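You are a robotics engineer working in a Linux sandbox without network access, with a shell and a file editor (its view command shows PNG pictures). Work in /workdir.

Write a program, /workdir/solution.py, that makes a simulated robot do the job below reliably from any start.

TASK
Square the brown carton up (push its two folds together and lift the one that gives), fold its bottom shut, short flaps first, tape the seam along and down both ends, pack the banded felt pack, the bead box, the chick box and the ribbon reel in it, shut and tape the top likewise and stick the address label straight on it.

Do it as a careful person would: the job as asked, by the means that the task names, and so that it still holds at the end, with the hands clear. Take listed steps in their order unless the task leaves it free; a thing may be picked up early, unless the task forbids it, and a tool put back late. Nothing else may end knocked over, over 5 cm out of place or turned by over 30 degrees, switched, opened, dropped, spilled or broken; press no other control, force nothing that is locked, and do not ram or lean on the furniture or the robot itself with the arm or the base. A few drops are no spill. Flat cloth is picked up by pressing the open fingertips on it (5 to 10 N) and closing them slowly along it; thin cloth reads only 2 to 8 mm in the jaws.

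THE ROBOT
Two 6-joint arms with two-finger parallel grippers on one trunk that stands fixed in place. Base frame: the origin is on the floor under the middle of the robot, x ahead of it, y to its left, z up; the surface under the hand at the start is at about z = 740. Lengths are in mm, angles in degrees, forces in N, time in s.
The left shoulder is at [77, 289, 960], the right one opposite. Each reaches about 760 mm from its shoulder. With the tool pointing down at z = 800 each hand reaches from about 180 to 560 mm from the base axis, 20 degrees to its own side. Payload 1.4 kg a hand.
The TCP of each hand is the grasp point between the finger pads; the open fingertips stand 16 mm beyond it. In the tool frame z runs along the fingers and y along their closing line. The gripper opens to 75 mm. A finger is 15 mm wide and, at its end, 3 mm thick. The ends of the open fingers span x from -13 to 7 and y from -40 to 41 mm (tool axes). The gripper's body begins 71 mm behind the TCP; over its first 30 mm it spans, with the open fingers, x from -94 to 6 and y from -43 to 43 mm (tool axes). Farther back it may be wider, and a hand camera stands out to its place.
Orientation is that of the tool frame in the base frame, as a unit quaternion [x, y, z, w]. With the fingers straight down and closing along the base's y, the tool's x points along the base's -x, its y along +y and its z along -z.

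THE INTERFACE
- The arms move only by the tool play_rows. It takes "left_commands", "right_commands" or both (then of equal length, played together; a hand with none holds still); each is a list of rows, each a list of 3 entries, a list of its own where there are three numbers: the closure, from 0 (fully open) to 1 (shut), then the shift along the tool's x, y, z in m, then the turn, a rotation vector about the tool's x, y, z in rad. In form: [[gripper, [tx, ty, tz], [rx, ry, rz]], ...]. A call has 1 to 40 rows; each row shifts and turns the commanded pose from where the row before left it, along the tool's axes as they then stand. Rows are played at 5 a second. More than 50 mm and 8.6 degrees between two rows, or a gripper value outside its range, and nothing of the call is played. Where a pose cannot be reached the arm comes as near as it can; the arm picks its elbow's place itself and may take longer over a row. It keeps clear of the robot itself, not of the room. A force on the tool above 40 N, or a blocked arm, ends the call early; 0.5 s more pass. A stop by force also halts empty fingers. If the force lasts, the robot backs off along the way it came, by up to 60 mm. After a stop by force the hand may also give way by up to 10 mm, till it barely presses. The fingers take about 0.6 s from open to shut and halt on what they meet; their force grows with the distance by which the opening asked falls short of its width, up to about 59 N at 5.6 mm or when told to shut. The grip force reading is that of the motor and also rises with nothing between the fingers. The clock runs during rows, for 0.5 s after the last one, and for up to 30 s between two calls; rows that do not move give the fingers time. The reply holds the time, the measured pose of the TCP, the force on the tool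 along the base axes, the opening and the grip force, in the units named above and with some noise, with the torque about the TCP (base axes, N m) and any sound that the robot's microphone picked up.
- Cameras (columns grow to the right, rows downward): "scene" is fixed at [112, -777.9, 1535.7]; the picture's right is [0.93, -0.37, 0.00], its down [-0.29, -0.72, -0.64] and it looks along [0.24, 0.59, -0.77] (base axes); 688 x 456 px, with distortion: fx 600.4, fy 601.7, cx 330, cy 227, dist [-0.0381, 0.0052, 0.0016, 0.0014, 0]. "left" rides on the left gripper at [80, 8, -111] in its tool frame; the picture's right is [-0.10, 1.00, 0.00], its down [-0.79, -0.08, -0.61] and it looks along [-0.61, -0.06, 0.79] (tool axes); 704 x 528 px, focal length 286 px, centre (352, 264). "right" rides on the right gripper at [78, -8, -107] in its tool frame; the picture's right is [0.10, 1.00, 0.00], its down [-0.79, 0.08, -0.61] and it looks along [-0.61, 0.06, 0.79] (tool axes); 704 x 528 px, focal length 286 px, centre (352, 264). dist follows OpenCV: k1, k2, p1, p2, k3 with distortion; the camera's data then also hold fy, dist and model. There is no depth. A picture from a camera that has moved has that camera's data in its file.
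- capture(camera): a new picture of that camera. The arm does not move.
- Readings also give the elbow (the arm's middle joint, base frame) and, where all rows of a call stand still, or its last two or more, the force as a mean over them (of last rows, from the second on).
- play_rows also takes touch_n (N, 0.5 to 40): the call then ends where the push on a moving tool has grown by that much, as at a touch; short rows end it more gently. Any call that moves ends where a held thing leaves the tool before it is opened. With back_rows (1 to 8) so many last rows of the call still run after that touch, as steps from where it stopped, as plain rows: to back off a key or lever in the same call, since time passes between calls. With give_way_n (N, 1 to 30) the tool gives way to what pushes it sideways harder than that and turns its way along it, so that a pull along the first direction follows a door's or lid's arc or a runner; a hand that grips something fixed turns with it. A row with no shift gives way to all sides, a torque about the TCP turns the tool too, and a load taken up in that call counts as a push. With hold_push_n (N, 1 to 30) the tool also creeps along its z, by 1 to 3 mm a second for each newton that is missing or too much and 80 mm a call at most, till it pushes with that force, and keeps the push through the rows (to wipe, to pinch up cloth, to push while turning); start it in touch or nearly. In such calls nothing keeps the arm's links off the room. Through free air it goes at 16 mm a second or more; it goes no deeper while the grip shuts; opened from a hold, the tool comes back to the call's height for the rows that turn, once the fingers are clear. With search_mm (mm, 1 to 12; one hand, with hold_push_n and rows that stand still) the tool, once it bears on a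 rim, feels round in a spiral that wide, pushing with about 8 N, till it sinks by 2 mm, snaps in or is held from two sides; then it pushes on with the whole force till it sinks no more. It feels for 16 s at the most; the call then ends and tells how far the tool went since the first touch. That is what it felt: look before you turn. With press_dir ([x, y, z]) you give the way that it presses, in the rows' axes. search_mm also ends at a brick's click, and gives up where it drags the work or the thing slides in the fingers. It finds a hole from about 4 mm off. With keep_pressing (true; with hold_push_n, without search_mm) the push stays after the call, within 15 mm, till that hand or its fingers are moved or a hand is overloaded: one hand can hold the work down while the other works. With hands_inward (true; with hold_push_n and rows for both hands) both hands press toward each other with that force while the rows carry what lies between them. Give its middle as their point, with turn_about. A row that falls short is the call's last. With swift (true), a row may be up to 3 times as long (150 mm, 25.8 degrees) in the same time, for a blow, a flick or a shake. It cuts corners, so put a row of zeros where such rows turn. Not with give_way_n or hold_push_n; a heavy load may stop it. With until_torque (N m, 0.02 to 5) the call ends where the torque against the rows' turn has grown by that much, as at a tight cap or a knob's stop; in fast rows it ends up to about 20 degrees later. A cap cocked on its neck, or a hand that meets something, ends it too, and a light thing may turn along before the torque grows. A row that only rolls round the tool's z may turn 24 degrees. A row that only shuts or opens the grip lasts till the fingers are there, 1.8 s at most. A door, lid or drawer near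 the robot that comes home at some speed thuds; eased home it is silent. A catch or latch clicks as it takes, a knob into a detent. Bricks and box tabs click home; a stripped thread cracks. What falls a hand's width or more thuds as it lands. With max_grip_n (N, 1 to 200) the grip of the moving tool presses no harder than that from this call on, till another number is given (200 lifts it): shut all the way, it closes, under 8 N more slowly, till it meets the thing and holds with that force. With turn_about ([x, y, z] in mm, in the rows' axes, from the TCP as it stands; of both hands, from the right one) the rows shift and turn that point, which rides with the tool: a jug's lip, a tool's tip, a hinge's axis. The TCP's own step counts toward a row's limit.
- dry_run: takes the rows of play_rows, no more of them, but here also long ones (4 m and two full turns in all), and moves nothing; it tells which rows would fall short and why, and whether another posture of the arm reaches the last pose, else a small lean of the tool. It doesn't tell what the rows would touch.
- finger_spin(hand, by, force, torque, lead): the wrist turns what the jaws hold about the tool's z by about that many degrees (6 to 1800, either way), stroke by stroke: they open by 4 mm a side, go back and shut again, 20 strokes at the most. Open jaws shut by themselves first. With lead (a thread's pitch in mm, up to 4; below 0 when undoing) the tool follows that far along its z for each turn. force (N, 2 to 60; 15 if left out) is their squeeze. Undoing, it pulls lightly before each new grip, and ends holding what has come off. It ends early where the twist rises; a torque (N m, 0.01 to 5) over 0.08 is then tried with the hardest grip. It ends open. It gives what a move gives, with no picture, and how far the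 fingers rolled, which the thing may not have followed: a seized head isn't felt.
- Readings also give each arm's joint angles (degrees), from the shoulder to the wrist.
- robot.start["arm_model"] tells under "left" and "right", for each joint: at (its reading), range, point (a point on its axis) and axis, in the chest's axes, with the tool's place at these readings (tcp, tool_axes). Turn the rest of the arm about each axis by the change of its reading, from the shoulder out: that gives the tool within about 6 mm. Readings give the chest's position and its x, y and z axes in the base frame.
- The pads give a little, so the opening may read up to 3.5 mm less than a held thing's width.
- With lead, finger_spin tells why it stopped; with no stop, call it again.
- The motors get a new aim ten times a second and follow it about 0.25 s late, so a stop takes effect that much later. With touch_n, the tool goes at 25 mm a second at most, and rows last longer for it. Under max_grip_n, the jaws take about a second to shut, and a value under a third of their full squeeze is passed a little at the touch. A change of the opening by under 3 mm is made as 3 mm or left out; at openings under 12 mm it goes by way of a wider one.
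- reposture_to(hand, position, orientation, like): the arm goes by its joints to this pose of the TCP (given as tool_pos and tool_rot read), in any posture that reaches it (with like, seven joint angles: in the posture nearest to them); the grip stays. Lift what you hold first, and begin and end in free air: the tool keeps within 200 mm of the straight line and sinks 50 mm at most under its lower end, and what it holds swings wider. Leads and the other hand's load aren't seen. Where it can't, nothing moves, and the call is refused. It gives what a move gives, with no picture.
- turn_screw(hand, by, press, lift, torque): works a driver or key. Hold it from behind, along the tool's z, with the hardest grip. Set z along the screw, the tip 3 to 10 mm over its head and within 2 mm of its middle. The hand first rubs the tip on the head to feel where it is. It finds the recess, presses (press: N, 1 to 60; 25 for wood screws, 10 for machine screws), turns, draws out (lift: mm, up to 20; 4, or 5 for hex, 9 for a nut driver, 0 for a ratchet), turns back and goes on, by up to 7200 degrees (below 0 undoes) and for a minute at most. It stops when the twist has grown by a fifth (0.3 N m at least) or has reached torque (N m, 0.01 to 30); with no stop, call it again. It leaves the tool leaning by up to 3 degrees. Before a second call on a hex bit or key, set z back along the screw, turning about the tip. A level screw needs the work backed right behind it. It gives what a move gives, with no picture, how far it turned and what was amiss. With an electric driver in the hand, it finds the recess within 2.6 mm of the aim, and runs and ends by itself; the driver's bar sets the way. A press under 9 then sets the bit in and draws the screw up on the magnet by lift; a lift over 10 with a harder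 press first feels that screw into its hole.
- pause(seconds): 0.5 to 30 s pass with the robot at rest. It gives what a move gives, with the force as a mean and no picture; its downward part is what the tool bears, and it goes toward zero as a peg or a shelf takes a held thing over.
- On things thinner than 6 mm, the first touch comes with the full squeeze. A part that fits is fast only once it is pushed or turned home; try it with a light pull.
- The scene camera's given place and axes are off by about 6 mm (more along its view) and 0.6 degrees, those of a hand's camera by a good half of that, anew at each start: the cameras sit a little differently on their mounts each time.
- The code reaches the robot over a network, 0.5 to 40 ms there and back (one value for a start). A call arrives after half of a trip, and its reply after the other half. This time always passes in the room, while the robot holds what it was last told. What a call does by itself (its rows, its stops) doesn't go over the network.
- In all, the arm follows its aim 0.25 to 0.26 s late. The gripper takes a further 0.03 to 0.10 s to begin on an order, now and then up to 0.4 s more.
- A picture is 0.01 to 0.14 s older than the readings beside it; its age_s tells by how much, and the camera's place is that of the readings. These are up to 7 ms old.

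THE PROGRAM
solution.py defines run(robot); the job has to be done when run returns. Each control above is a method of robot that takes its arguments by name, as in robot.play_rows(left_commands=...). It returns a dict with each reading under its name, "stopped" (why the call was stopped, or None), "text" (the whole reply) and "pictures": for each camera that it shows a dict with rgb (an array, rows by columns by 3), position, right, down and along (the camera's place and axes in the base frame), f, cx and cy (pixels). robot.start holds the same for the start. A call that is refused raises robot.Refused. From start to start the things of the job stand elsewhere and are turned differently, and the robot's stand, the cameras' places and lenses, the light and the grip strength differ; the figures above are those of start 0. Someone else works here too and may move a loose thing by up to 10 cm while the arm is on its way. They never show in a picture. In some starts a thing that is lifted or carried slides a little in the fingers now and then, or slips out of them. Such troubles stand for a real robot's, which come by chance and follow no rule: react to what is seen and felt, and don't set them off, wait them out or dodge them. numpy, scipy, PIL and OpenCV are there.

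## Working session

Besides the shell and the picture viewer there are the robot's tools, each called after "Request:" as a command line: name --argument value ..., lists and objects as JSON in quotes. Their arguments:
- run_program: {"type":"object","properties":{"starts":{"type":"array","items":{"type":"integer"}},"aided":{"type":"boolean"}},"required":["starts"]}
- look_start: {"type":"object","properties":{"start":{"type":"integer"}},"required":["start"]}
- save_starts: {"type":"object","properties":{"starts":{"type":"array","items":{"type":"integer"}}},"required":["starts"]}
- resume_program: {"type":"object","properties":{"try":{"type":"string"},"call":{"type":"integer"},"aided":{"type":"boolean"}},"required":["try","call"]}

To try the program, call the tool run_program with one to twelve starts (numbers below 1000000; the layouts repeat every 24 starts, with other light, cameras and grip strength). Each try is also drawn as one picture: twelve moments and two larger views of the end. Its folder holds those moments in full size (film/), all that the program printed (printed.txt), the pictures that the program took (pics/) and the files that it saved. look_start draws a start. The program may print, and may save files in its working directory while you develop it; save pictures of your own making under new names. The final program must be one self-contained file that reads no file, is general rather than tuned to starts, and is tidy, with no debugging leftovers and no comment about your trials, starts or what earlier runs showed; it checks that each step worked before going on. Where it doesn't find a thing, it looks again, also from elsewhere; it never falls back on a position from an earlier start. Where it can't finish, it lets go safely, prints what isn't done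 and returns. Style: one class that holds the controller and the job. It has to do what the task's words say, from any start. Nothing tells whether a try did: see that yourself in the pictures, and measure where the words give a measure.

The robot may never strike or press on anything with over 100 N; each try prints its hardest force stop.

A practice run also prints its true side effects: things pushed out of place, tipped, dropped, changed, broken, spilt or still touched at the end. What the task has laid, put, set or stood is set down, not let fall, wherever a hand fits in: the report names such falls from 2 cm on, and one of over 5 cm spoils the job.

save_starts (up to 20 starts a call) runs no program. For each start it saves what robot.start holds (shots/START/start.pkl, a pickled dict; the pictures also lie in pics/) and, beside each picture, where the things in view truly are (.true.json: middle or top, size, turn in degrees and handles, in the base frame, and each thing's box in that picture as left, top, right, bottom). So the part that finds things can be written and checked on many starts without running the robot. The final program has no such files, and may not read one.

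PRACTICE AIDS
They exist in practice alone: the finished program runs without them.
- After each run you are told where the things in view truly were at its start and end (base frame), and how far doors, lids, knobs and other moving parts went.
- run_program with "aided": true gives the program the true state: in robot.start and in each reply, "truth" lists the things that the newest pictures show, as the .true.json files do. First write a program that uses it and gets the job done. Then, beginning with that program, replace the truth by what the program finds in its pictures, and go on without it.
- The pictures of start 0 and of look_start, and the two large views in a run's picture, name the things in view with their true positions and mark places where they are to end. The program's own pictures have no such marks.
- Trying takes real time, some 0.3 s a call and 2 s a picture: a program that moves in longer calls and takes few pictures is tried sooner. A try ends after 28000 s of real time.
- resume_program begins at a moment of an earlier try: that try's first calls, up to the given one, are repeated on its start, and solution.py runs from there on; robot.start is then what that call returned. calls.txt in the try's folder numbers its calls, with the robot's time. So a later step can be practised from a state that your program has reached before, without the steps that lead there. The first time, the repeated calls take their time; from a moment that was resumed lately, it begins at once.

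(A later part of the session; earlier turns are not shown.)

Request:
run_program --starts '[1,3,5,14]' --aided true

```text
start 1: the program ran to its end; ended at 163 s after 75 calls; force stops 0; side effects: none; picture: runs/086_start1/film.png
truly, at the start (base frame, mm): brown carton middle [433.0, -105.0, 742.0], turned -90.0 degrees; banded felt pack middle [288.0, 242.0, 753.0], turned 80.0 degrees; brown carton inside top [391.0, -105.0, 818.0], turned -90.0 degrees; bead box middle [372.0, 131.0, 754.0], turned 160.0 degrees; chick box middle [629.0, 25.0, 757.0], turned 136.0 degrees; ribbon reel middle [415.0, 279.0, 752.0], turned 103.0 degrees; address label middle [588.0, 155.0, 815.0], turned -90.0 degrees; brown carton left bottom flap middle [351.0, -70.0, 748.0], turned to 0.0 degrees (shut 90.0, open 0.0); brown carton front bottom flap middle [347.0, -105.0, 742.0], turned to 0.0 degrees (shut 90.0, open 0.0); brown carton left wall middle [433.0, -70.0, 748.0], turned to 2.0 degrees (shut 90.0, open 0.0); brown carton back bottom flap middle [347.0, -255.0, 751.0], turned to 0.0 degrees (shut 90.0, open 0.0); brown carton back wall middle [433.0, -255.0, 751.0], turned to 178.0 degrees (shut 90.0, open 0.0); brown carton right bottom flap middle [351.0, -290.0, 744.0], turned to -0.0 degrees (shut 90.0, open 0.0); brown carton left top flap middle [515.0, -70.0, 748.0], turned to 0.0 degrees (shut 90.0, open 0.0); brown carton front top flap middle [519.0, -105.0, 742.0], turned to 0.0 degrees (shut 90.0, open 0.0); brown carton right wall middle [433.0, -290.0, 744.0], turned to 2.0 degrees (shut 90.0, open 0.0)
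truly, at the end (base frame, mm): brown carton middle [372.0, -170.0, 742.0], turned -93.0 degrees; banded felt pack middle [288.0, 242.0, 753.0], turned 80.0 degrees; brown carton inside top [330.0, -168.0, 818.0], turned -93.0 degrees; bead box middle [372.0, 131.0, 754.0], turned 160.0 degrees; chick box middle [629.0, 25.0, 757.0], turned 136.0 degrees; ribbon reel middle [415.0, 279.0, 752.0], turned 103.0 degrees; address label middle [588.0, 155.0, 815.0], turned -90.0 degrees; brown carton back bottom flap middle [286.0, -159.0, 895.0], turned to 0.0 degrees (shut 90.0, open 0.0); brown carton right bottom flap middle [285.0, -274.0, 818.0], turned to 0.0 degrees (shut 90.0, open 0.0); brown carton back wall middle [373.0, -163.0, 895.0], turned to 87.3 degrees (shut 90.0, open 0.0); brown carton left wall middle [378.0, -55.0, 819.0], turned to 92.7 degrees (shut 90.0, open 0.0); brown carton right wall middle [367.0, -278.0, 819.0], turned to 92.7 degrees (shut 90.0, open 0.0); brown carton left top flap middle [460.0, -59.0, 819.0], turned to -0.0 degrees (shut 90.0, open 0.0); brown carton left bottom flap middle [296.0, -51.0, 819.0], turned to 0.3 degrees (shut 90.0, open 0.0); brown carton back top flap middle [459.0, -167.0, 895.0], turned to 0.5 degrees (shut 90.0, open 0.0); brown carton front bottom flap middle [286.0, -166.0, 742.0], turned to 0.6 degrees (shut 90.0, open 0.0)
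truly, parts that move: brown carton left bottom flap turns from 90 (shut) to 0 (open) degrees: 0 at the start, 0 to 0.4 on the way, 0.3 at the end; brown carton front bottom flap turns from 90 (shut) to 0 (open) degrees: 0 at the start, 0 to 0.6 on the way, 0.6 at the end; brown carton left wall turns from 90 (shut) to 0 (open) degrees: 2 at the start, 2 to 135 on the way, 92.7 at the end; brown carton back bottom flap turns from 90 (shut) to 0 (open) degrees: 0 at the start, 0 to 0 on the way, 0 at the end; brown carton back wall turns from 90 (shut) to 0 (open) degrees: 178 at the start, 45 to 178 on the way, 87.3 at the end; brown carton right bottom flap turns from 90 (shut) to 0 (open) degrees: -0 at the start, -0 to -0 on the way, 0 at the end; brown carton left top flap turns from 90 (shut) to 0 (open) degrees: 0 at the start, 0 to 0 on the way, -0 at the end; brown carton front top flap turns from 90 (shut) to 0 (open) degrees: 0 at the start, 0 to 0.1 on the way, 0.1 at the end

start 3: the program ran to its end; ended at 124 s after 78 calls; force stops 0; side effects: none; picture: runs/086_start3/film.png
truly, at the start (base frame, mm): banded felt pack middle [374.0, 183.0, 753.0], turned 85.0 degrees; brown carton inside top [409.0, -212.0, 818.0], turned -178.0 degrees; bead box middle [194.0, 177.0, 754.0], turned 4.0 degrees; chick box middle [331.0, -30.0, 757.0], turned 91.0 degrees; ribbon reel middle [252.0, -7.0, 752.0], turned 90.0 degrees; address label middle [488.0, 55.0, 815.0], turned -90.0 degrees; brown carton back bottom flap middle [258.0, -172.0, 751.0], turned to 0.0 degrees (shut 90.0, open 0.0); brown carton back wall middle [260.0, -258.0, 751.0], turned to 178.0 degrees (shut 90.0, open 0.0); brown carton front bottom flap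 middle [408.0, -167.0, 742.0], turned to 0.0 degrees (shut 90.0, open 0.0); brown carton left bottom flap middle [443.0, -170.0, 748.0], turned to 0.0 degrees (shut 90.0, open 0.0); brown carton back top flap middle [263.0, -344.0, 751.0], turned to 0.0 degrees (shut 90.0, open 0.0); brown carton left wall middle [445.0, -253.0, 748.0], turned to 2.0 degrees (shut 90.0, open 0.0); label feeder middle [514.0, 55.0, 777.0], turned -90.0 degrees; brown carton front top flap middle [413.0, -340.0, 742.0], turned to 0.0 degrees (shut 90.0, open 0.0); brown carton left top flap middle [448.0, -335.0, 748.0], turned to 0.0 degrees (shut 90.0, open 0.0)
truly, at the end (base frame, mm): banded felt pack middle [374.0, 183.0, 753.0], turned 85.0 degrees; brown carton inside top [409.0, -212.0, 818.0], turned -178.0 degrees; ribbon reel middle [237.0, 10.0, 752.0], turned 95.0 degrees; address label middle [488.0, 55.0, 815.0], turned -90.0 degrees; brown carton left bottom flap middle [443.0, -170.0, 748.0], turned to 0.0 degrees (shut 90.0, open 0.0); brown carton front bottom flap middle [408.0, -167.0, 742.0], turned to 0.0 degrees (shut 90.0, open 0.0); brown carton back top flap middle [263.0, -344.0, 751.0], turned to 0.0 degrees (shut 90.0, open 0.0); brown carton left wall middle [445.0, -253.0, 748.0], turned to 2.0 degrees (shut 90.0, open 0.0); brown carton back wall middle [260.0, -258.0, 751.0], turned to 178.0 degrees (shut 90.0, open 0.0); brown carton left top flap middle [448.0, -335.0, 748.0], turned to 0.0 degrees (shut 90.0, open 0.0); brown carton back bottom flap middle [258.0, -172.0, 751.0], turned to 0.0 degrees (shut 90.0, open 0.0); label feeder middle [514.0, 55.0, 777.0], turned -90.0 degrees; brown carton front top flap middle [413.0, -340.0, 742.0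], turned to 0.0 degrees (shut 90.0, open 0.0); brown carton right bottom flap middle [223.0, -177.0, 744.0], turned to -0.0 degrees (shut 90.0, open 0.0); red tape gun middle [375.0, -638.0, 769.0], turned 24.0 degrees; leaflet middle [727.0, -320.0, 873.0], turned -90.0 degrees
truly, parts that move: brown carton back bottom flap turns from 90 (shut) to 0 (open) degrees: 0 at the start, 0 to 0 on the way, 0 at the end; brown carton back wall turns from 90 (shut) to 0 (open) degrees: 178 at the start, 178 to 178 on the way, 178 at the end; brown carton front bottom flap turns from 90 (shut) to 0 (open) degrees: 0 at the start, 0 to 0 on the way, 0 at the end; brown carton left bottom flap turns from 90 (shut) to 0 (open) degrees: 0 at the start, 0 to 0 on the way, 0 at the end; brown carton back top flap turns from 90 (shut) to 0 (open) degrees: 0 at the start, 0 to 0 on the way, 0 at the end; brown carton left wall turns from 90 (shut) to 0 (open) degrees: 2 at the start, 2 to 2 on the way, 2 at the end; brown carton front top flap turns from 90 (shut) to 0 (open) degrees: 0 at the start, 0 to 0 on the way, 0 at the end; brown carton left top flap turns from 90 (shut) to 0 (open) degrees: 0 at the start, 0 to 0 on the way, 0 at the end

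start 5: the program ran to its end; ended at 96 s after 58 calls; force stops 0; side effects: none; picture: runs/086_start5/film.png
truly, at the start (base frame, mm): brown carton middle [468.0, -168.0, 742.0], turned -33.0 degrees; banded felt pack middle [499.0, 71.0, 753.0], turned 109.0 degrees; brown carton inside top [445.0, -203.0, 818.0], turned -33.0 degrees; bead box middle [498.0, 181.0, 754.0], turned -4.0 degrees; chick box middle [647.0, -27.0, 757.0], turned 117.0 degrees; ribbon reel middle [402.0, 99.0, 752.0], turned 102.0 degrees; address label middle [651.0, 220.0, 815.0], turned -90.0 degrees; brown carton left bottom flap middle [394.0, -218.0, 748.0], turned to 0.0 degrees (shut 90.0, open 0.0); brown carton left wall middle [438.0, -149.0, 748.0], turned to 2.0 degrees (shut 90.0, open 0.0); brown carton front bottom flap middle [421.0, -241.0, 742.0], turned to 0.0 degrees (shut 90.0, open 0.0); brown carton left top flap middle [483.0, -79.0, 748.0], turned to 0.0 degrees (shut 90.0, open 0.0); brown carton front top flap middle [514.0, -95.0, 742.0], turned to 0.0 degrees (shut 90.0, open 0.0); brown carton back bottom flap middle [548.0, -321.0, 751.0], turned to 0.0 degrees (shut 90.0, open 0.0); brown carton back wall middle [594.0, -249.0, 751.0], turned to 178.0 degrees (shut 90.0, open 0.0); brown carton right bottom flap middle [579.0, -337.0, 744.0], turned to -0.0 degrees (shut 90.0, open 0.0); brown carton back top flap middle [641.0, -176.0, 751.0], turned to 0.0 degrees (shut 90.0, open 0.0)
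truly, at the end (base frame, mm): brown carton middle [468.0, -168.0, 742.0], turned -33.0 degrees; banded felt pack middle [497.0, 69.0, 753.0], turned 109.0 degrees; brown carton inside top [445.0, -203.0, 818.0], turned -33.0 degrees; bead box middle [498.0, 181.0, 754.0], turned -4.0 degrees; chick box middle [647.0, -27.0, 757.0], turned 117.0 degrees; ribbon reel middle [402.0, 99.0, 752.0], turned 102.0 degrees; address label middle [651.0, 220.0, 815.0], turned -90.0 degrees; brown carton left top flap middle [483.0, -79.0, 748.0], turned to 0.0 degrees (shut 90.0, open 0.0); brown carton front top flap middle [514.0, -95.0, 742.0], turned to 0.0 degrees (shut 90.0, open 0.0); brown carton left wall middle [438.0, -149.0, 748.0], turned to 2.0 degrees (shut 90.0, open 0.0); label feeder middle [677.0, 220.0, 777.0], turned -90.0 degrees; brown carton back top flap middle [641.0, -176.0, 751.0], turned to 0.0 degrees (shut 90.0, open 0.0); brown carton left bottom flap middle [394.0, -218.0, 748.0], turned to 0.0 degrees (shut 90.0, open 0.0); brown carton front bottom flap middle [421.0, -241.0, 742.0], turned to 0.0 degrees (shut 90.0, open 0.0); brown carton right top flap middle [668.0, -198.0, 744.0], turned to -0.0 degrees (shut 90.0, open 0.0); brown carton back wall middle [594.0, -249.0, 751.0], turned to 178.0 degrees (shut 90.0, open 0.0)
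truly, parts that move: brown carton left bottom flap turns from 90 (shut) to 0 (open) degrees: 0 at the start, 0 to 0 on the way, 0 at the end; brown carton left wall turns from 90 (shut) to 0 (open) degrees: 2 at the start, 2 to 2 on the way, 2 at the end; brown carton front bottom flap turns from 90 (shut) to 0 (open) degrees: 0 at the start, 0 to 0 on the way, 0 at the end; brown carton left top flap turns from 90 (shut) to 0 (open) degrees: 0 at the start, 0 to 0 on the way, 0 at the end; brown carton front top flap turns from 90 (shut) to 0 (open) degrees: 0 at the start, 0 to 0 on the way, 0 at the end; brown carton back bottom flap turns from 90 (shut) to 0 (open) degrees: 0 at the start, 0 to 0 on the way, 0 at the end; brown carton back wall turns from 90 (shut) to 0 (open) degrees: 178 at the start, 178 to 178 on the way, 178 at the end; brown carton right bottom flap turns from 90 (shut) to 0 (open) degrees: -0 at the start, -0 to -0 on the way, -0 at the end

start 14: the program ran to its end; ended at 82 s after 50 calls; force stops 0; side effects: none; picture: runs/086_start14/film.png
truly, at the start (base frame, mm): brown carton middle [448.0, -254.0, 742.0], turned -96.0 degrees; banded felt pack middle [545.0, 8.0, 753.0], turned -87.0 degrees; brown carton inside top [406.0, -250.0, 818.0], turned -96.0 degrees; bead box middle [583.0, 121.0, 754.0], turned 19.0 degrees; chick box middle [466.0, 107.0, 757.0], turned 8.0 degrees; ribbon reel middle [367.0, 96.0, 752.0], turned 146.0 degrees; address label middle [638.0, 5.0, 815.0], turned -90.0 degrees; brown carton left bottom flap middle [369.0, -211.0, 748.0], turned to 0.0 degrees (shut 90.0, open 0.0); brown carton front bottom flap middle [362.0, -245.0, 742.0], turned to 0.0 degrees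 (shut 90.0, open 0.0); brown carton left wall middle [451.0, -219.0, 748.0], turned to 2.0 degrees (shut 90.0, open 0.0); brown carton left top flap middle [533.0, -227.0, 748.0], turned to 0.0 degrees (shut 90.0, open 0.0); brown carton back bottom flap middle [347.0, -394.0, 751.0], turned to 0.0 degrees (shut 90.0, open 0.0); brown carton front top flap middle [533.0, -262.0, 742.0], turned to 0.0 degrees (shut 90.0, open 0.0); brown carton back wall middle [433.0, -403.0, 751.0], turned to 178.0 degrees (shut 90.0, open 0.0); brown carton back top flap middle [519.0, -411.0, 751.0], turned to 0.0 degrees (shut 90.0, open 0.0); label feeder middle [664.0, 5.0, 777.0], turned -90.0 degrees
truly, at the end (base frame, mm): brown carton middle [448.0, -254.0, 742.0], turned -96.0 degrees; banded felt pack middle [545.0, 8.0, 753.0], turned -87.0 degrees; brown carton inside top [406.0, -250.0, 818.0], turned -96.0 degrees; bead box middle [583.0, 121.0, 754.0], turned 19.0 degrees; ribbon reel middle [367.0, 96.0, 752.0], turned 146.0 degrees; address label middle [638.0, 5.0, 815.0], turned -90.0 degrees; red tape gun middle [461.0, -665.0, 769.0], turned 15.0 degrees; brown carton right bottom flap middle [347.0, -430.0, 744.0], turned to -0.0 degrees (shut 90.0, open 0.0); brown carton right wall middle [429.0, -438.0, 744.0], turned to 2.0 degrees (shut 90.0, open 0.0); brown carton back bottom flap middle [347.0, -394.0, 751.0], turned to 0.0 degrees (shut 90.0, open 0.0); brown carton back wall middle [433.0, -403.0, 751.0], turned to 178.0 degrees (shut 90.0, open 0.0); brown carton back top flap middle [519.0, -411.0, 751.0], turned to 0.0 degrees (shut 90.0, open 0.0); spare yellow felt middle [366.0, -1037.0, 770.0], its own corners [[510.0, -1142.0, 770.0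], [510.0, -942.0, 770.0], [230.0, -942.0, 770.0], [230.0, -1142.0, 770.0]], 100% lying open; spare white felt middle [66.0, -1037.0, 770.0], its own corners [[210.0, -1142.0, 770.0], [210.0, -942.0, 770.0], [-70.0, -942.0, 770.0], [-70.0, -1142.0, 770.0]], 100% lying open
truly, parts that move: brown carton left bottom flap turns from 90 (shut) to 0 (open) degrees: 0 at the start, 0 to 0 on the way, 0 at the end; brown carton front bottom flap turns from 90 (shut) to 0 (open) degrees: 0 at the start, 0 to 0 on the way, 0 at the end; brown carton left wall turns from 90 (shut) to 0 (open) degrees: 2 at the start, 2 to 2 on the way, 2 at the end; brown carton left top flap turns from 90 (shut) to 0 (open) degrees: 0 at the start, 0 to 0 on the way, 0 at the end; brown carton back bottom flap turns from 90 (shut) to 0 (open) degrees: 0 at the start, 0 to 0 on the way, 0 at the end; brown carton front top flap turns from 90 (shut) to 0 (open) degrees: 0 at the start, 0 to 0 on the way, 0 at the end; brown carton back wall turns from 90 (shut) to 0 (open) degrees: 178 at the start, 178 to 178 on the way, 178 at the end; brown carton back top flap turns from 90 (shut) to 0 (open) degrees: 0 at the start, 0 to 0 on the way, 0 at the end
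```

```bash
cd /workdir; cat > lg.sh <<'E'
#!/bin/bash
# lg.sh RUN N : last N lines of each log, tracebacks shortened
for d in /workdir/runs/$1_start${3:-*}; do echo "--- $(basename $d)"; grep -v '^ *[~^]*$' $d/log.txt | grep -v '^    [a-z]' | grep -v '^  File\|^ "/' | cut -c1-230 | tail -n ${2:-12}; done
E
chmod +x lg.sh; python3 - <<'E'
from ed import *
sub('/workdir/dev.py',"except Exception: print(traceback.format_exc()[-900:])","except Exception as e: print('FAIL',repr(e),[(f.name,f.lineno) for f in traceback.extract_tb(e.__traceback__)][3:])")
E
./lg.sh 086 22
```

```text
--- 086_start1
 38  55.6 survey flat 0.99 [451 -102 -90]; gun 0.98 [631 -556 6]; feeder 0.83 [635 159 -90]; ribbon 0.92 [432 282 1]; felt 0.98 [305 246 80]; bead 0.70 [389 134 159]; chick 0.72 [646 29 136];
 38  55.6 == step 0 look_round cpu 10
 41  69.8    fit gun 1 x1 0.98 [638 -556 5] d [8 -0 -0]
 48  78.7 == step 1 ready_gun cpu 0
 51  85.9    fit carton 2 x1 0.98 [452 -101 -90] d [1 1 -0]
 56 101.4    fit carton 2 x1 0.98 [402 -92 -96] d [12 -2 0]
 56 101.4 == step 2 make_room cpu 5
 59 107.4    fit carton 2 x1 0.99 [400 -93 -96] d [-2 -1 -0]
  !! 75 stopped in row 26 (right hand): the arm was blocked (arm near the robot's body); the commanded pose is now the measured one {'stops so far': 1}
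ame)
                {hand: way["opening"] for hand, way in ways.items()}, blocks)
dev.Trouble: an arm was stopped on its way
--- 086_start14
 38  54.8 survey flat 0.96 [446 -241 -95]; gun 0.98 [665 -692 6]; feeder 0.76 [663 20 -90]; ribbon 0.96 [362 108 7]; felt 0.99 [540 22 95]; bead 0.64 [577 135 199]; chick 0.75 [460 120 8];
 38  54.8 == step 0 look_round cpu 10
 41  70.3    fit gun 1 x1 0.95 [685 -700 6] d [20 -8 -0]
 43  71.3    fit gun 1 x1 0.97 [682 -696 6] d [-3 5 0]
 50  81.7 == step 1 ready_gun cpu 0
 1222, in make_room
dev.Trouble: the hands find no way to the felt pack
--- 086_start3
 38  54.9 survey flat 0.99 [411 -250 -178]; gun 0.99 [514 -654 6]; feeder 0.81 [519 60 -90]; ribbon 0.96 [253 -3 -4]; felt 0.98 [374 187 85]; bead 0.74 [195 181 184]; chick 0.79 [333 -26 91];
 38  54.9 == step 0 look_round cpu 11
 41  70.0    fit gun 1 x1 0.97 [525 -656 5] d [12 -2 -0]
 48  78.5 == step 1 ready_gun cpu 0
 51  85.3    fit chick box 1 x1 0.96 [335 -26 92] d [2 0 0]
 65 105.0    fit ribbon reel 1 x1 0.85 [260 -6 -5] d [7 -3 -0]
  !! 78  {'right hand out of reach, approached as far as the arm can': "row 12 (row 12: the arm would meet the robot's body; short by 19.0 mm and 5.0 degrees)"}
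ile "/workdir/core.py", line 1226, in make_room
                {hand: way["opening"] for hand, way in ways.items()}, blocks)
dev.Trouble: an arm was stopped on its way
--- 086_start5
 38  54.6 survey flat 0.99 [470 -164 -32]; gun 0.96 [656 -585 -17]; feeder 0.91 [683 224 -90]; ribbon 0.96 [404 103 10]; felt 0.98 [500 75 109]; bead 0.87 [500 184 176]; chick 0.77 [648 -23 118];
 38  54.6 == step 0 look_round cpu 10
 41  69.1    fit gun 1 x1 0.98 [656 -586 -18] d [0 -1 -0]
 48  79.4 == step 1 ready_gun cpu 0
 51  85.5    fit felt pack 1 x1 0.96 [502 74 109] d [2 -1 0]
dir/dev.py", line 146, in run
dev.Trouble: the fingers missed the felt pack
```

```bash
cd /workdir; ls runs/086_start1 runs/086_start1/film | head -40 | tr '\n' ' '; tail -3 runs/086_start1/calls.txt | cut -c1-300; cat > vw.py <<'E'
"vw.py RUN START call call ... : sheet of views with the present models drawn"
import sys; sys.path.insert(0,'/workdir')
from per import *
d=glob.glob('/workdir/runs/%03d_start%s'%(int(sys.argv[1]),sys.argv[2]))[0]; I=[]
for c in sys.argv[3:]:
    c,*names=c.split(':'); c=int(c)
    D=pickle.load(open(d+'/v%03d.pkl'%c,'rb')); k=min(int(os.path.basename(f)[:-3]) for f in glob.glob(d+'/state/*.pk') if int(os.path.basename(f)[:-3])>=c+bool(names)*2 or f==max(glob.glob(d+'/state/*.pk'),key=lambda f:int(os.path.basename(f)[:-3])))
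    g=Dev(None,None,at=1); g.__dict__.update(pickle.load(open(d+'/state/%d.pk'%k,'rb'))); v=View(D['hand'],D['q'],D['pic'],g.white[D['hand']])
    M={n.replace('_',' '):g.model(n.replace('_',' ')) for n in names}; im=draw(g,v,M,{n:(m['guess'],) for n,m in M.items()}); cv2.putText(im,str(c),(5,25),0,.8,(0,255,255),2); I.append(im)
sheet(I,min(len(I),3),scale=1 if len(I)<3 else .75)
E
python3 vw.py 86 14 41:gun 43:gun; python3 tile.py p 2 1 runs/086_start1/film/$(ls runs/086_start1/film | tail -1) runs/086_start3/film/$(ls runs/086_start3/film | tail -1)
```

```text
runs/086_start1: calls.txt film film.png log.txt pics printed.txt solution.py state v003.pkl v005.pkl v007.pkl v009.pkl v011.pkl v013.pkl v015.pkl v017.pkl v019.pkl v022.pkl v024.pkl v026.pkl v028.pkl v030.pkl v032.pkl v034.pkl v036.pkl v038.pkl v041.pkl v050.pkl v051.pkl v055.pkl v056.pkl v058.pkl v059.pkl  runs/086_start1/film: 00_0s.png 01_11s.png 02_26s.png 03_31s.png 73 155.0 s play_rows
74 156.5 s play_rows
75 162.7 s play_rows
```

View /workdir/v/o.png

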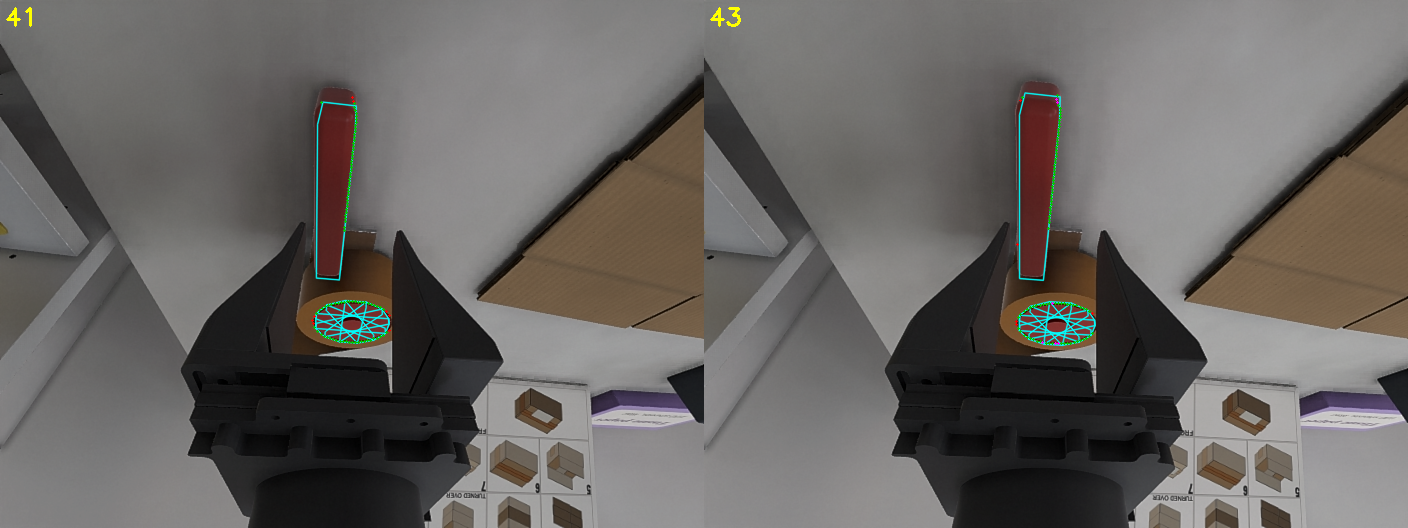

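View /workdir/v/p.png

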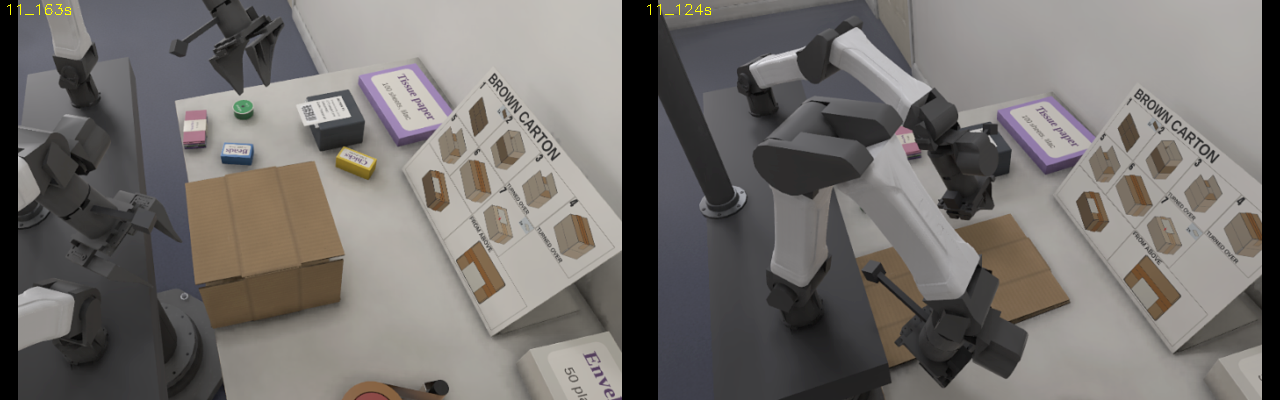

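```bash
cd /workdir; cat > /tmp/s5.py <<'E'
import sys; sys.path.insert(0,'/workdir')
from x3 import *
I=[]
for k in(3,14,1,8):
    p=pickle.load(open('/workdir/shots/%d/start.pkl'%k,'rb'))['pictures']['scene']; im=p['rgb'][...,::-1].copy(); im=cv2.convertScaleAbs(im,alpha=1.8)
    R=np.array([p['right'],p['down'],p['along']]); o=np.array(p['position'])
    def P(w): l=(np.array(w,float)-o)@R.T; return np.int32(l[...,:2]/l[...,2:]*p['f']+[p['cx'],p['cy']])
    for x in(-100,-50,0,50,100,150): cv2.polylines(im,[P([[x,y,895] for y in range(-400,401,50)])],False,(0,255,255) if x==0 else (0,160,0),1)
    for y in(-400,-300,0,300,400): cv2.polylines(im,[P([[x,y,895] for x in range(-100,151,50)])],False,(0,255,255) if y==0 else (0,160,0),1)
    I.append(im); print(k,f0(o),im.shape)
h=min(i.shape[0] for i in I); w=min(i.shape[1] for i in I); I=[i[:h,:w] for i in I]
cv2.imwrite('/workdir/v/o.png',np.vstack([np.hstack(I[:2]),np.hstack(I[2:])]))
for run,c in(('086_start1',75),('086_start3',78)):
    import glob; f=max(glob.glob('/workdir/runs/%s/state/*.pk'%run),key=lambda f:int(os.path.basename(f)[:-3])); st=pickle.load(open(f,'rb')); q=st['aim']['right']; p,R,J,_=forward('right',q)
    print(f,f0(q),'tcp',f0(p),'cam',f0(p+R@A(88,0,-119)),'joints',[f0(j) for j in J]); print(st['reading']['text'][:300])
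E
python3 /tmp/s5.py
```

```text
3 [131 -798 1528] (456, 688, 3)
14 [201 607 1674] (456, 688, 3)
1 [317 -656 1579] (456, 688, 3)
8 [-74 -784 1394] (456, 688, 3)
/workdir/runs/086_start1/state/75.pk [51 -37 137 76 112 -87] tcp [217 -269 974] cam [238 -303 1116] joints ['[73 -284 960]', '[-28 -408 1171]', '[131 -212 1186]', '[134 -209 1112]']
t: 162.7
left_tool_pos: [413.0, 59.2, 1009.8]
left_tool_rot: [-0.359, 0.884, -0.288, 0.088]
left_force: [0.0, -0.7, -0.5]
left_moment: [-0.02, -0.01, 0.03]
left_grip_width: 75.1
left_grip_force: 0.1
left_joint angles: [22.9, 9.1, 0.0, 97.9, 41.3, 74.4, 71.5]
left_elbow: [116.9, 275.9, 1220.9]
right_
/workdir/runs/086_start3/state/78.pk [-44 14 134 47 84 20] tcp [201 -393 823] cam [178 -345 961] joints ['[74 -314 960]', '[119 -357 1217]', '[249 -484 1043]', '[236 -472 971]']
t: 123.7
left_tool_pos: [458.9, -145.2, 817.3]
left_tool_rot: [0.924, 0.325, 0.136, 0.15]
left_force: [-1.4, 2.4, -0.9]
left_moment: [-0.01, 0.01, 0.0]
left_grip_width: 0.0
left_grip_force: 40.3
left_joint angles: [55.2, 66.4, 0.0, 45.0, 47.5, 100.3, -88.0]
left_elbow: [210.2, 85.0, 1066.1]
right_to
```

View /workdir/v/o.png

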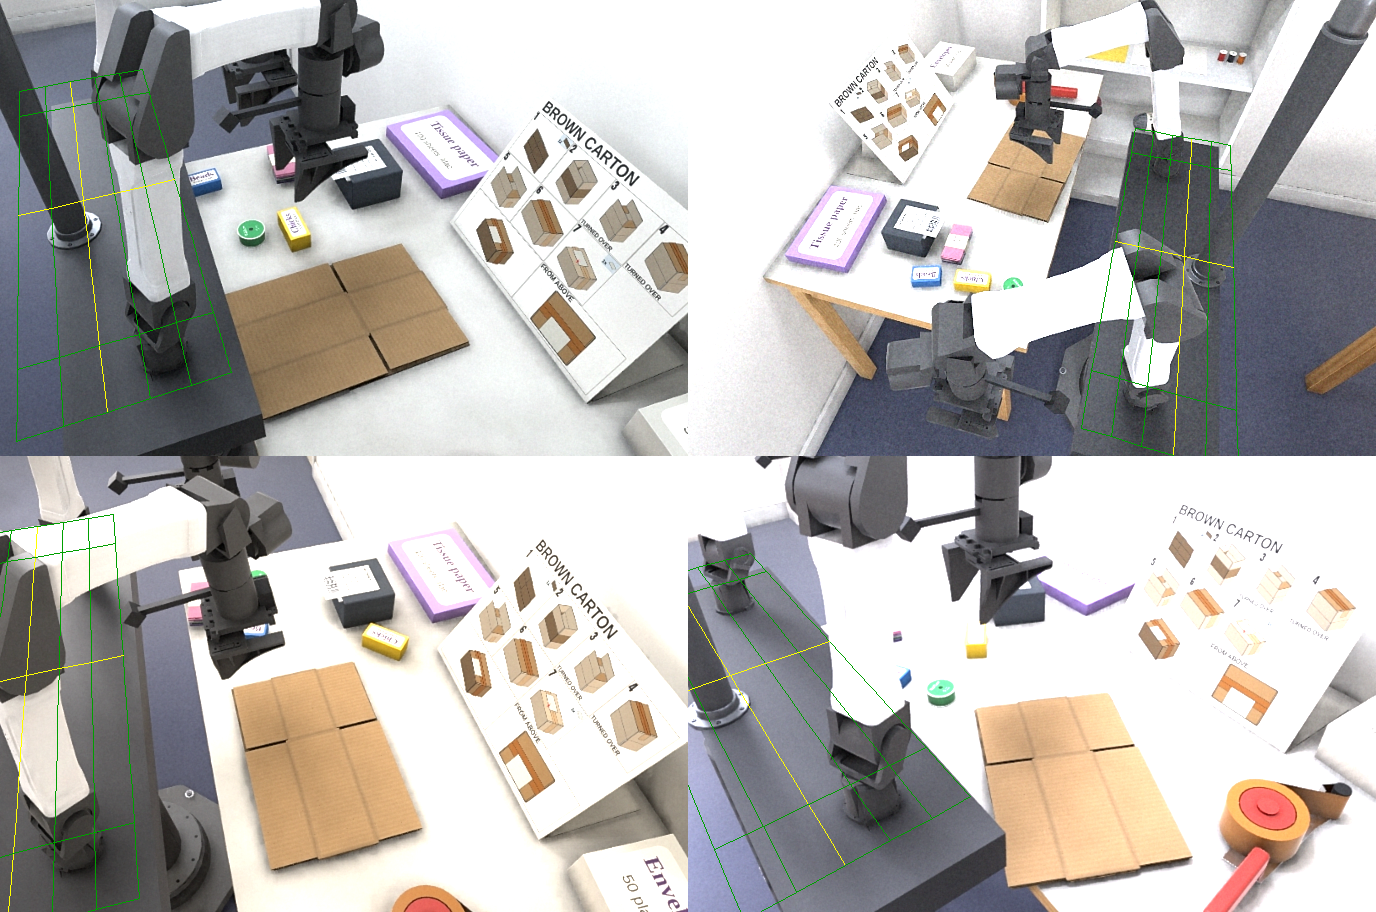

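```bash
cd /workdir; cat > /tmp/s6.py <<'E'
import sys; sys.path.insert(0,'/workdir')
from x3 import *
g=Dev(None,None,at=1); g.__dict__.update(pickle.load(open('/workdir/runs/086_start1/state/74.pk','rb'))); r=g.reading; g.robot=Mock(r); g.robot.P={h:forward(h,g.aim[h])[:2] for h in SIDE}
print({h:f0(g.aim[h]) for h in SIDE})
old=g.play
def play(ways,*a,**k):
    for h,w in ways.items(): print(h,[f0(q) for q in w])
    Q=blend(np.vstack([g.aim['right'],ways['right']]),np.linspace(0,len(ways['right']),16))
    for q in Q:
        c,r=g.balls('right',q,75); p,R,J,_=forward('right',q); up=J[0]+(J[1]-J[0])*np.linspace(0,1,9)[:,None]
        n=len(r)-7; d=np.linalg.norm(c[:n,None]-up,axis=-1)-r[:n,None]; b=np.linalg.norm(c[:n,None]-np.array([A(60,-300,z) for z in(900,930,960)]),axis=-1)-r[:n,None]
        print(f0(q),f0(p),'upper %.0f base %.0f'%(d.min(),b.min()),'beam %.0f'%(block_gaps(c,[(A(48,0,872),np.eye(3),A(103,475,25))])-r).min())
    return old(ways,*a,**k)
g.play=play
g.expect(lying((400,-158),84),OPEN,OPEN); g.overview(g.corners('carton').mean(0))
E
python3 /tmp/s6.py; grep -a "" runs/086_start1/calls.txt | tail -1; python3 - <<'E'
import pickle
st=pickle.load(open('/workdir/runs/086_start1/state/75.pk','rb')); print(st['reading']['text'][300:900])
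E
```

```text
{'left': '[-20 -10 100 60 90 0]', 'right': '[-25 -1 112 55 59 -9]'}
left ['[42 19 95 34 67 104]']
right ['[78 -46 159 59 141 -95]']
[-25 -1 112 55 59 -9] [344 -343 965] upper 136 base 169 beam 129
[-18 -4 116 55 64 -15] [330 -322 955] upper 129 base 157 beam 121
[-11 -7 119 55 70 -20] [314 -306 947] upper 123 base 148 beam 115
[-4 -10 122 56 75 -26] [299 -294 941] upper 119 base 142 beam 112
[3 -13 125 56 81 -32] [285 -286 936] upper 119 base 140 beam 112
[9 -16 128 56 86 -38] [272 -280 933] upper 121 base 140 beam 109
[16 -19 131 56 91 -43] [262 -277 931] upper 125 base 143 beam 92
[23 -22 134 57 97 -49] [253 -275 931] upper 127 base 147 beam 79
[30 -25 137 57 102 -55] [247 -274 932] upper 114 base 134 beam 70
[37 -28 140 57 108 -60] [243 -272 934] upper 104 base 123 beam 58
[44 -31 144 57 113 -66] [241 -269 937] upper 98 base 116 beam 42
[51 -34 147 58 119 -72] [240 -265 941] upper 92 base 110 beam 33
[57 -37 150 58 124 -78] [239 -259 945] upper 85 base 104 beam 26
[64 -40 153 58 130 -83] [238 -252 950] upper 77 base 93 beam 21
[71 -43 156 59 135 -89] [237 -243 954] upper 65 base 84 beam 17
[78 -46 159 59 141 -95] [234 -232 959] upper 55 base 73 beam 15
75 162.7 s play_rows
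tool_pos: [217.1, -269.1, 973.9]
right_tool_rot: [0.913, -0.36, 0.188, 0.03]
right_force: [0.3, 0.4, -0.3]
right_moment: [-0.02, -0.04, -0.02]
right_grip_width: 74.7
right_grip_force: 0.0
right_joint angles: [50.9, -37.0, 0.0, 137.3, 76.2, 111.7, -86.7]
right_elbow: [-28.1, -408.0, 1170.9]
left joints allow a turn about the tool's z of: [200.0, -40.0]
right joints allow a turn about the tool's z of: [240.0, 0.0]
chest position: [-0.1, -0.0, 960.1]
chest axes: [[1.0, 0.0, 0.0], [0.0, 1.0, 0.0], [0.0, 0.0, 1.0]]
stops so far: 1
stopped in row 26 (right hand): the arm was blocked (arm near the ro
```

```bash
cd /workdir; cat > solution.py <<'E'
import sys; sys.path.insert(0,'/workdir')
from x3 import *
@guarded
def run(robot):
    g=Dev(robot,None,at=1); rnd=np.random.default_rng(1); BEAM=[(A(48,0,872),np.eye(3),A(103,475,25))]
    h='right'; g.travel({h:A(10,10,100,40,90,0)}); g.park('left'); out=[]
    def probe(Q,tag):
        q=blend(np.vstack([g.aim[h],Q]),np.linspace(0,len(Q),41) if len(Q)==1 else np.r_[np.linspace(0,1,17),np.linspace(1,len(Q),25)[1:]])
        if robot is None: return
        r=robot.dry_run(right_commands=g.rows(h,q)); out.append((tag,q,r['text']))
        if len(out)<3: print(r['text'][:600],[k for k in r])
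    point,ax=TAPING_GRIP; held=ax.T; g.gun_in_hand=(-held@point,held); wall,top=OUTSIDE[0]+ROLLER,HALF_HEIGHT+CARD/2+ROLLER
    for x,y,az in[(x,y,az) for x in(400,420,440) for y in(-105,-150) for az in(132,140)]:
        c=A(x,y,790); B=frame(Z,heading(az))
        probe([g.gun_aim(c+B@A(a,0,hh),B@rolling(t),f) for a,hh,t,f in((35,top,-42,-8*Z),(118,top,-52,-Z),(wall,41,-52,0*Z),(wall,-1,-52,0*Z))],(x,y,az))
    n=0
    while n<110:
        q=rnd.uniform((-60,-50,90,-70,20,-110),(90,60,172,85,160,110)); Q=blend([g.aim[h],q],np.linspace(0,1,41)); c,r=g.balls(h,Q,75)
        gap=(block_gaps(c,BEAM)-r).min(1)
        if -25<gap[-1]<5 and gap.argmin()>38 and (c[...,2]-r).min()>760 and np.abs(c[-1,:,1]).min()>60: probe([q],n); n+=1
    pickle.dump(out,open('probe.pk','wb'))
E
./fk.sh 3
```

```text
(no output)
```

Request:
run_program --starts '[1]'

```text
start 1: the program ran to its end; ended at 6 s after 124 calls; force stops 0; side effects: none; picture: runs/087_start1/film.png
truly, at the start (base frame, mm): brown carton middle [433.0, -105.0, 742.0], turned -90.0 degrees; banded felt pack middle [288.0, 242.0, 753.0], turned 80.0 degrees; brown carton inside top [391.0, -105.0, 818.0], turned -90.0 degrees; bead box middle [372.0, 131.0, 754.0], turned 160.0 degrees; chick box middle [629.0, 25.0, 757.0], turned 136.0 degrees; ribbon reel middle [415.0, 279.0, 752.0], turned 103.0 degrees; address label middle [588.0, 155.0, 815.0], turned -90.0 degrees; brown carton left bottom flap middle [351.0, -70.0, 748.0], turned to 0.0 degrees (shut 90.0, open 0.0); brown carton front bottom flap middle [347.0, -105.0, 742.0], turned to 0.0 degrees (shut 90.0, open 0.0); brown carton left wall middle [433.0, -70.0, 748.0], turned to 2.0 degrees (shut 90.0, open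 0.0); brown carton back bottom flap middle [347.0, -255.0, 751.0], turned to 0.0 degrees (shut 90.0, open 0.0); brown carton back wall middle [433.0, -255.0, 751.0], turned to 178.0 degrees (shut 90.0, open 0.0); brown carton right bottom flap middle [351.0, -290.0, 744.0], turned to -0.0 degrees (shut 90.0, open 0.0); brown carton left top flap middle [515.0, -70.0, 748.0], turned to 0.0 degrees (shut 90.0, open 0.0); brown carton front top flap middle [519.0, -105.0, 742.0], turned to 0.0 degrees (shut 90.0, open 0.0); brown carton right wall middle [433.0, -290.0, 744.0], turned to 2.0 degrees (shut 90.0, open 0.0)
truly, at the end (base frame, mm): brown carton middle [433.0, -105.0, 742.0], turned -90.0 degrees; banded felt pack middle [288.0, 242.0, 753.0], turned 80.0 degrees; brown carton inside top [391.0, -105.0, 818.0], turned -90.0 degrees; bead box middle [372.0, 131.0, 754.0], turned 160.0 degrees; chick box middle [629.0, 25.0, 757.0], turned 136.0 degrees; ribbon reel middle [415.0, 279.0, 752.0], turned 103.0 degrees; address label middle [588.0, 155.0, 815.0], turned -90.0 degrees; brown carton back wall middle [433.0, -255.0, 751.0], turned to 178.0 degrees (shut 90.0, open 0.0); brown carton back top flap middle [519.0, -255.0, 751.0], turned to 0.0 degrees (shut 90.0, open 0.0); brown carton right wall middle [433.0, -290.0, 744.0], turned to 2.0 degrees (shut 90.0, open 0.0); brown carton right top flap middle [515.0, -290.0, 744.0], turned to -0.0 degrees (shut 90.0, open 0.0); brown carton back bottom flap middle [347.0, -255.0, 751.0], turned to 0.0 degrees (shut 90.0, open 0.0); brown carton right bottom flap middle [351.0, -290.0, 744.0], turned to -0.0 degrees (shut 90.0, open 0.0); brown carton front top flap middle [519.0, -105.0, 742.0],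 turned to 0.0 degrees (shut 90.0, open 0.0); brown carton left wall middle [433.0, -70.0, 748.0], turned to 2.0 degrees (shut 90.0, open 0.0); brown carton left top flap middle [515.0, -70.0, 748.0], turned to 0.0 degrees (shut 90.0, open 0.0)
truly, parts that move: brown carton left bottom flap turns from 90 (shut) to 0 (open) degrees: 0 at the start, 0 to 0 on the way, 0 at the end; brown carton front bottom flap turns from 90 (shut) to 0 (open) degrees: 0 at the start, 0 to 0 on the way, 0 at the end; brown carton left wall turns from 90 (shut) to 0 (open) degrees: 2 at the start, 2 to 2 on the way, 2 at the end; brown carton back bottom flap turns from 90 (shut) to 0 (open) degrees: 0 at the start, 0 to 0 on the way, 0 at the end; brown carton back wall turns from 90 (shut) to 0 (open) degrees: 178 at the start, 178 to 178 on the way, 178 at the end; brown carton right bottom flap turns from 90 (shut) to 0 (open) degrees: -0 at the start, -0 to -0 on the way, -0 at the end; brown carton left top flap turns from 90 (shut) to 0 (open) degrees: 0 at the start, 0 to 0 on the way, 0 at the end; brown carton front top flap turns from 90 (shut) to 0 (open) degrees: 0 at the start, 0 to 0 on the way, 0 at the end
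```

```bash
cd /workdir; cat $(./last.sh)/log.txt; python3 - <<'E'
import pickle,glob
o=pickle.load(open(sorted(glob.glob('/workdir/runs/*/probe.pk'))[-1],'rb'))
for t,q,s in o[:18]: print(t,s[:260].replace('\n',' | '))
E
```

```text
every row is in reach ['stopped', 'text', 'every row is in reach', 'pictures']
every row is in reach ['stopped', 'text', 'every row is in reach', 'pictures']
(400, -105, 132) every row is in reach
(400, -105, 140) every row is in reach
(400, -150, 132) every row is in reach
(400, -150, 140) every row is in reach
(420, -105, 132) every row is in reach
(420, -105, 140) every row is in reach
(420, -150, 132) every row is in reach
(420, -150, 140) every row is in reach
(440, -105, 132) every row is in reach
(440, -105, 140) every row is in reach
(440, -150, 132) every row is in reach
(440, -150, 140) every row is in reach
0 every row is in reach
1 right hand would fall short: row 28, 29, 30, 31, 32, 33, 34, 35, 36, 37, 38, 39, 40 (row 28: the arm would meet the robot's body; short by 12.0 mm and 2.0 degrees; no clear posture reaches the last pose from here; it does with the tool turned by [11.0, 1.0, -1
2 every row is in reach
3 right hand would fall short: row 28, 29, 30, 31, 32, 33, 34, 35, 36, 37, 38, 39, 40 (row 28: the arm would meet the robot's body; short by 6.0 mm and 1.0 degrees; no clear posture reaches the last pose from here)
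4 right hand would fall short: row 35, 36, 37, 38, 39, 40 (row 35: the arm would meet the robot's body; short by 7.0 mm and 1.0 degrees; no clear posture reaches the last pose from here; it does with the tool turned by [-23.0, 18.0, 7.0] degrees about the base a
5 every row is in reach
```

```bash
cd /workdir; cat > /tmp/s7.py <<'E'
import sys; sys.path.insert(0,'/workdir')
from x3 import *
o=pickle.load(open('/workdir/runs/087_start1/probe.pk','rb')); g=Dev(None,None,at=1); h='right'
BEAM=[(A(48,0,872),np.eye(3),A(103,475,25))]; nh=len(hand_balls(75)); ok=[]; bad=[]
for t,Q,s in o:
    m=re.search(r"\(row (\d+): ([^;]*);",s); c,r=g.balls(h,Q,75); G=block_gaps(c,BEAM)-r
    k=int(m.group(1)) if m else 40; i=G[k].argmin(); p,R,J,_=forward(h,Q[k])
    base=(np.linalg.norm((c[k,:-3]-A(60,-300,0))[:,:2],axis=1)-r[:-3]); up=(np.linalg.norm(c[k,:-7,None]-(J[0]+(J[1]-J[0])*np.linspace(0,1,9)[:,None]),axis=-1)-r[:-7,None]).min()
    d='%4.0f %s%s up%.0f'%(G[k].min(),'arm%d'%(i-nh) if i>=nh else 'h'+f0(hand_balls(75)[i,:3]),f0(c[k,i]),up)
    (bad if m else ok).append((G[k].min(),d+(' '+m.group(2)[9:] if m and 'body' not in m.group(2) else '')+(str(t) if isinstance(t,tuple) else '')))
print('BAD'); [print(d) for _,d in sorted(bad)[::-1][:26]]; print(len(bad)); [print(d) for _,d in sorted(bad)[:8]]
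print('OK',len(ok)); [print(d) for _,d in sorted(ok)[:30:2]]
E
python3 /tmp/s7.py
```

```text
BAD
  62 h[-6 -51 -56][218 -321 932] up40
  59 h[5 -40 14][183 -381 950] up35
  57 h[88 0 -119][97 -242 978] up29
  56 h[-6 51 -56][219 -309 908] up29
  52 h[-6 -51 -56][216 -287 890] up40
  41 h[88 0 -119][121 -250 962] up39
  41 h[5 40 14][187 -151 921] up28
  35 h[5 40 14][183 -173 916] up29
  29 h[88 0 -119][161 -337 949] up58
  23 h[2 -42 -8][177 -338 907] up27
  22 h[5 40 14][128 -191 921] up18
  21 h[88 0 -119][99 -228 942] up44
  20 h[5 40 14][173 -174 873] up23
  19 h[-6 -40 14][130 -200 918] up39
  18 h[-6 51 -56][182 -239 884] up28
  17 h[2 42 -8][172 -245 841] up110
  14 h[2 42 -8][169 -297 840] up49
  14 h[-6 -40 14][138 -465 913] up42
  12 h[5 -40 14][88 -202 911] up26
  11 h[-6 51 -56][172 -181 834] up58
  11 h[3 41 4][165 -260 846] up125
  11 h[-6 51 -56][175 -221 876] up41
  11 h[-14 25 -90][184 -183 900] up48
  11 h[5 -40 14][159 -357 837] up96
  11 h[-6 -51 -56][172 -185 835] up108
  10 h[5 40 14][163 -468 897] up31
60
 -22 h[-6 51 -56][142 -385 887] up77
 -19 h[-6 -40 14][121 -246 880] up41
 -18 h[88 0 -119][121 -399 903] up49
 -18 h[-81 51 -56][134 -115 892] up62
 -18 h[-81 51 -56][147 -282 890] up82
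 -18 h[-6 51 -56][147 -314 885] up65
 -16 h[88 0 -119][159 -383 864] up117
 -13 h[5 -40 14][121 -334 886] up43
OK 62
 -25 h[-81 -51 -56][49 -140 886] up58
 -24 h[88 0 -119][151 -197 883] up113
 -21 h[-3 48 -37][129 -464 862] up54
 -18 h[5 40 14][121 -132 881] up103
 -16 h[0 -44 -22][127 -466 880] up155
 -15 h[-81 51 -56][149 -301 892] up65
 -15 h[-6 -40 14][138 -109 880] up63
 -14 h[-6 -40 14][4 -185 885] up46
 -13 h[88 0 -119][162 -115 897] up104(400, -150, 140)
 -11 h[-6 51 -56][138 -457 845] up96
 -10 h[-44 0 -145][156 -482 919] up73
  -9 h[-6 51 -56][147 -480 893] up50
  -7 h[88 0 -119][119 -382 914] up70
  -7 h[88 0 -119][168 -83 898] up140(400, -150, 132)
  -7 h[-56 -51 -56][158 -475 876] up163
```

```bash
cd /workdir; cat > /tmp/s8.py <<'E'
import sys; sys.path.insert(0,'/workdir')
from per import *
I=[]
for d in('083_start1','084_start0','084_start5'):
    g,V,P=load('/workdir/runs/'+d); E,R,_,_=pickle.load(open('/workdir/runs/%s/fit.pk'%d,'rb')); g.error=E; print(d,f0(R['flat carton']-P['flat carton']))
    def vis(v):
        pts=np.array([[150,y,895] for y in range(-450,451,30)],float); o,ax=v.camera(E[v.hand]); u=v.pixels(pts,E[v.hand]); return (((pts-o)@ax[:,2]>30)&(u>0).all(1)&(u<(704,330)).all(1)).sum()
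    for v in sorted(V,key=vis)[-2:]:
        im=np.uint8(np.clip(v.rgb**.6*170,0,255))[...,::-1].copy(); o,ax=v.camera(E[v.hand]); print(f0(o))
        for x,z,col in((150,895,(0,255,255)),(130,895,(0,200,0)),(170,895,(0,0,255)),(150,850,(255,255,0))):
            pts=np.array([[x,y,z] for y in range(-470,471,10)],float); pts=pts[(pts-o)@ax[:,2]>30]
            for u in v.pixels(pts,E[v.hand]): cv2.circle(im,tuple(int(a) for a in u),1,col,-1)
        I.append(im)
sheet(I,3,scale=.8)
E
python3 /tmp/s8.py
```

```text
083_start1 [13 5 0]
[434 192 908]
[320 -505 940]
084_start0 [-0 1 0]
[418 187 901]
[305 -508 941]
084_start5 [6 4 1]
[430 191 908]
[313 -503 944]
```

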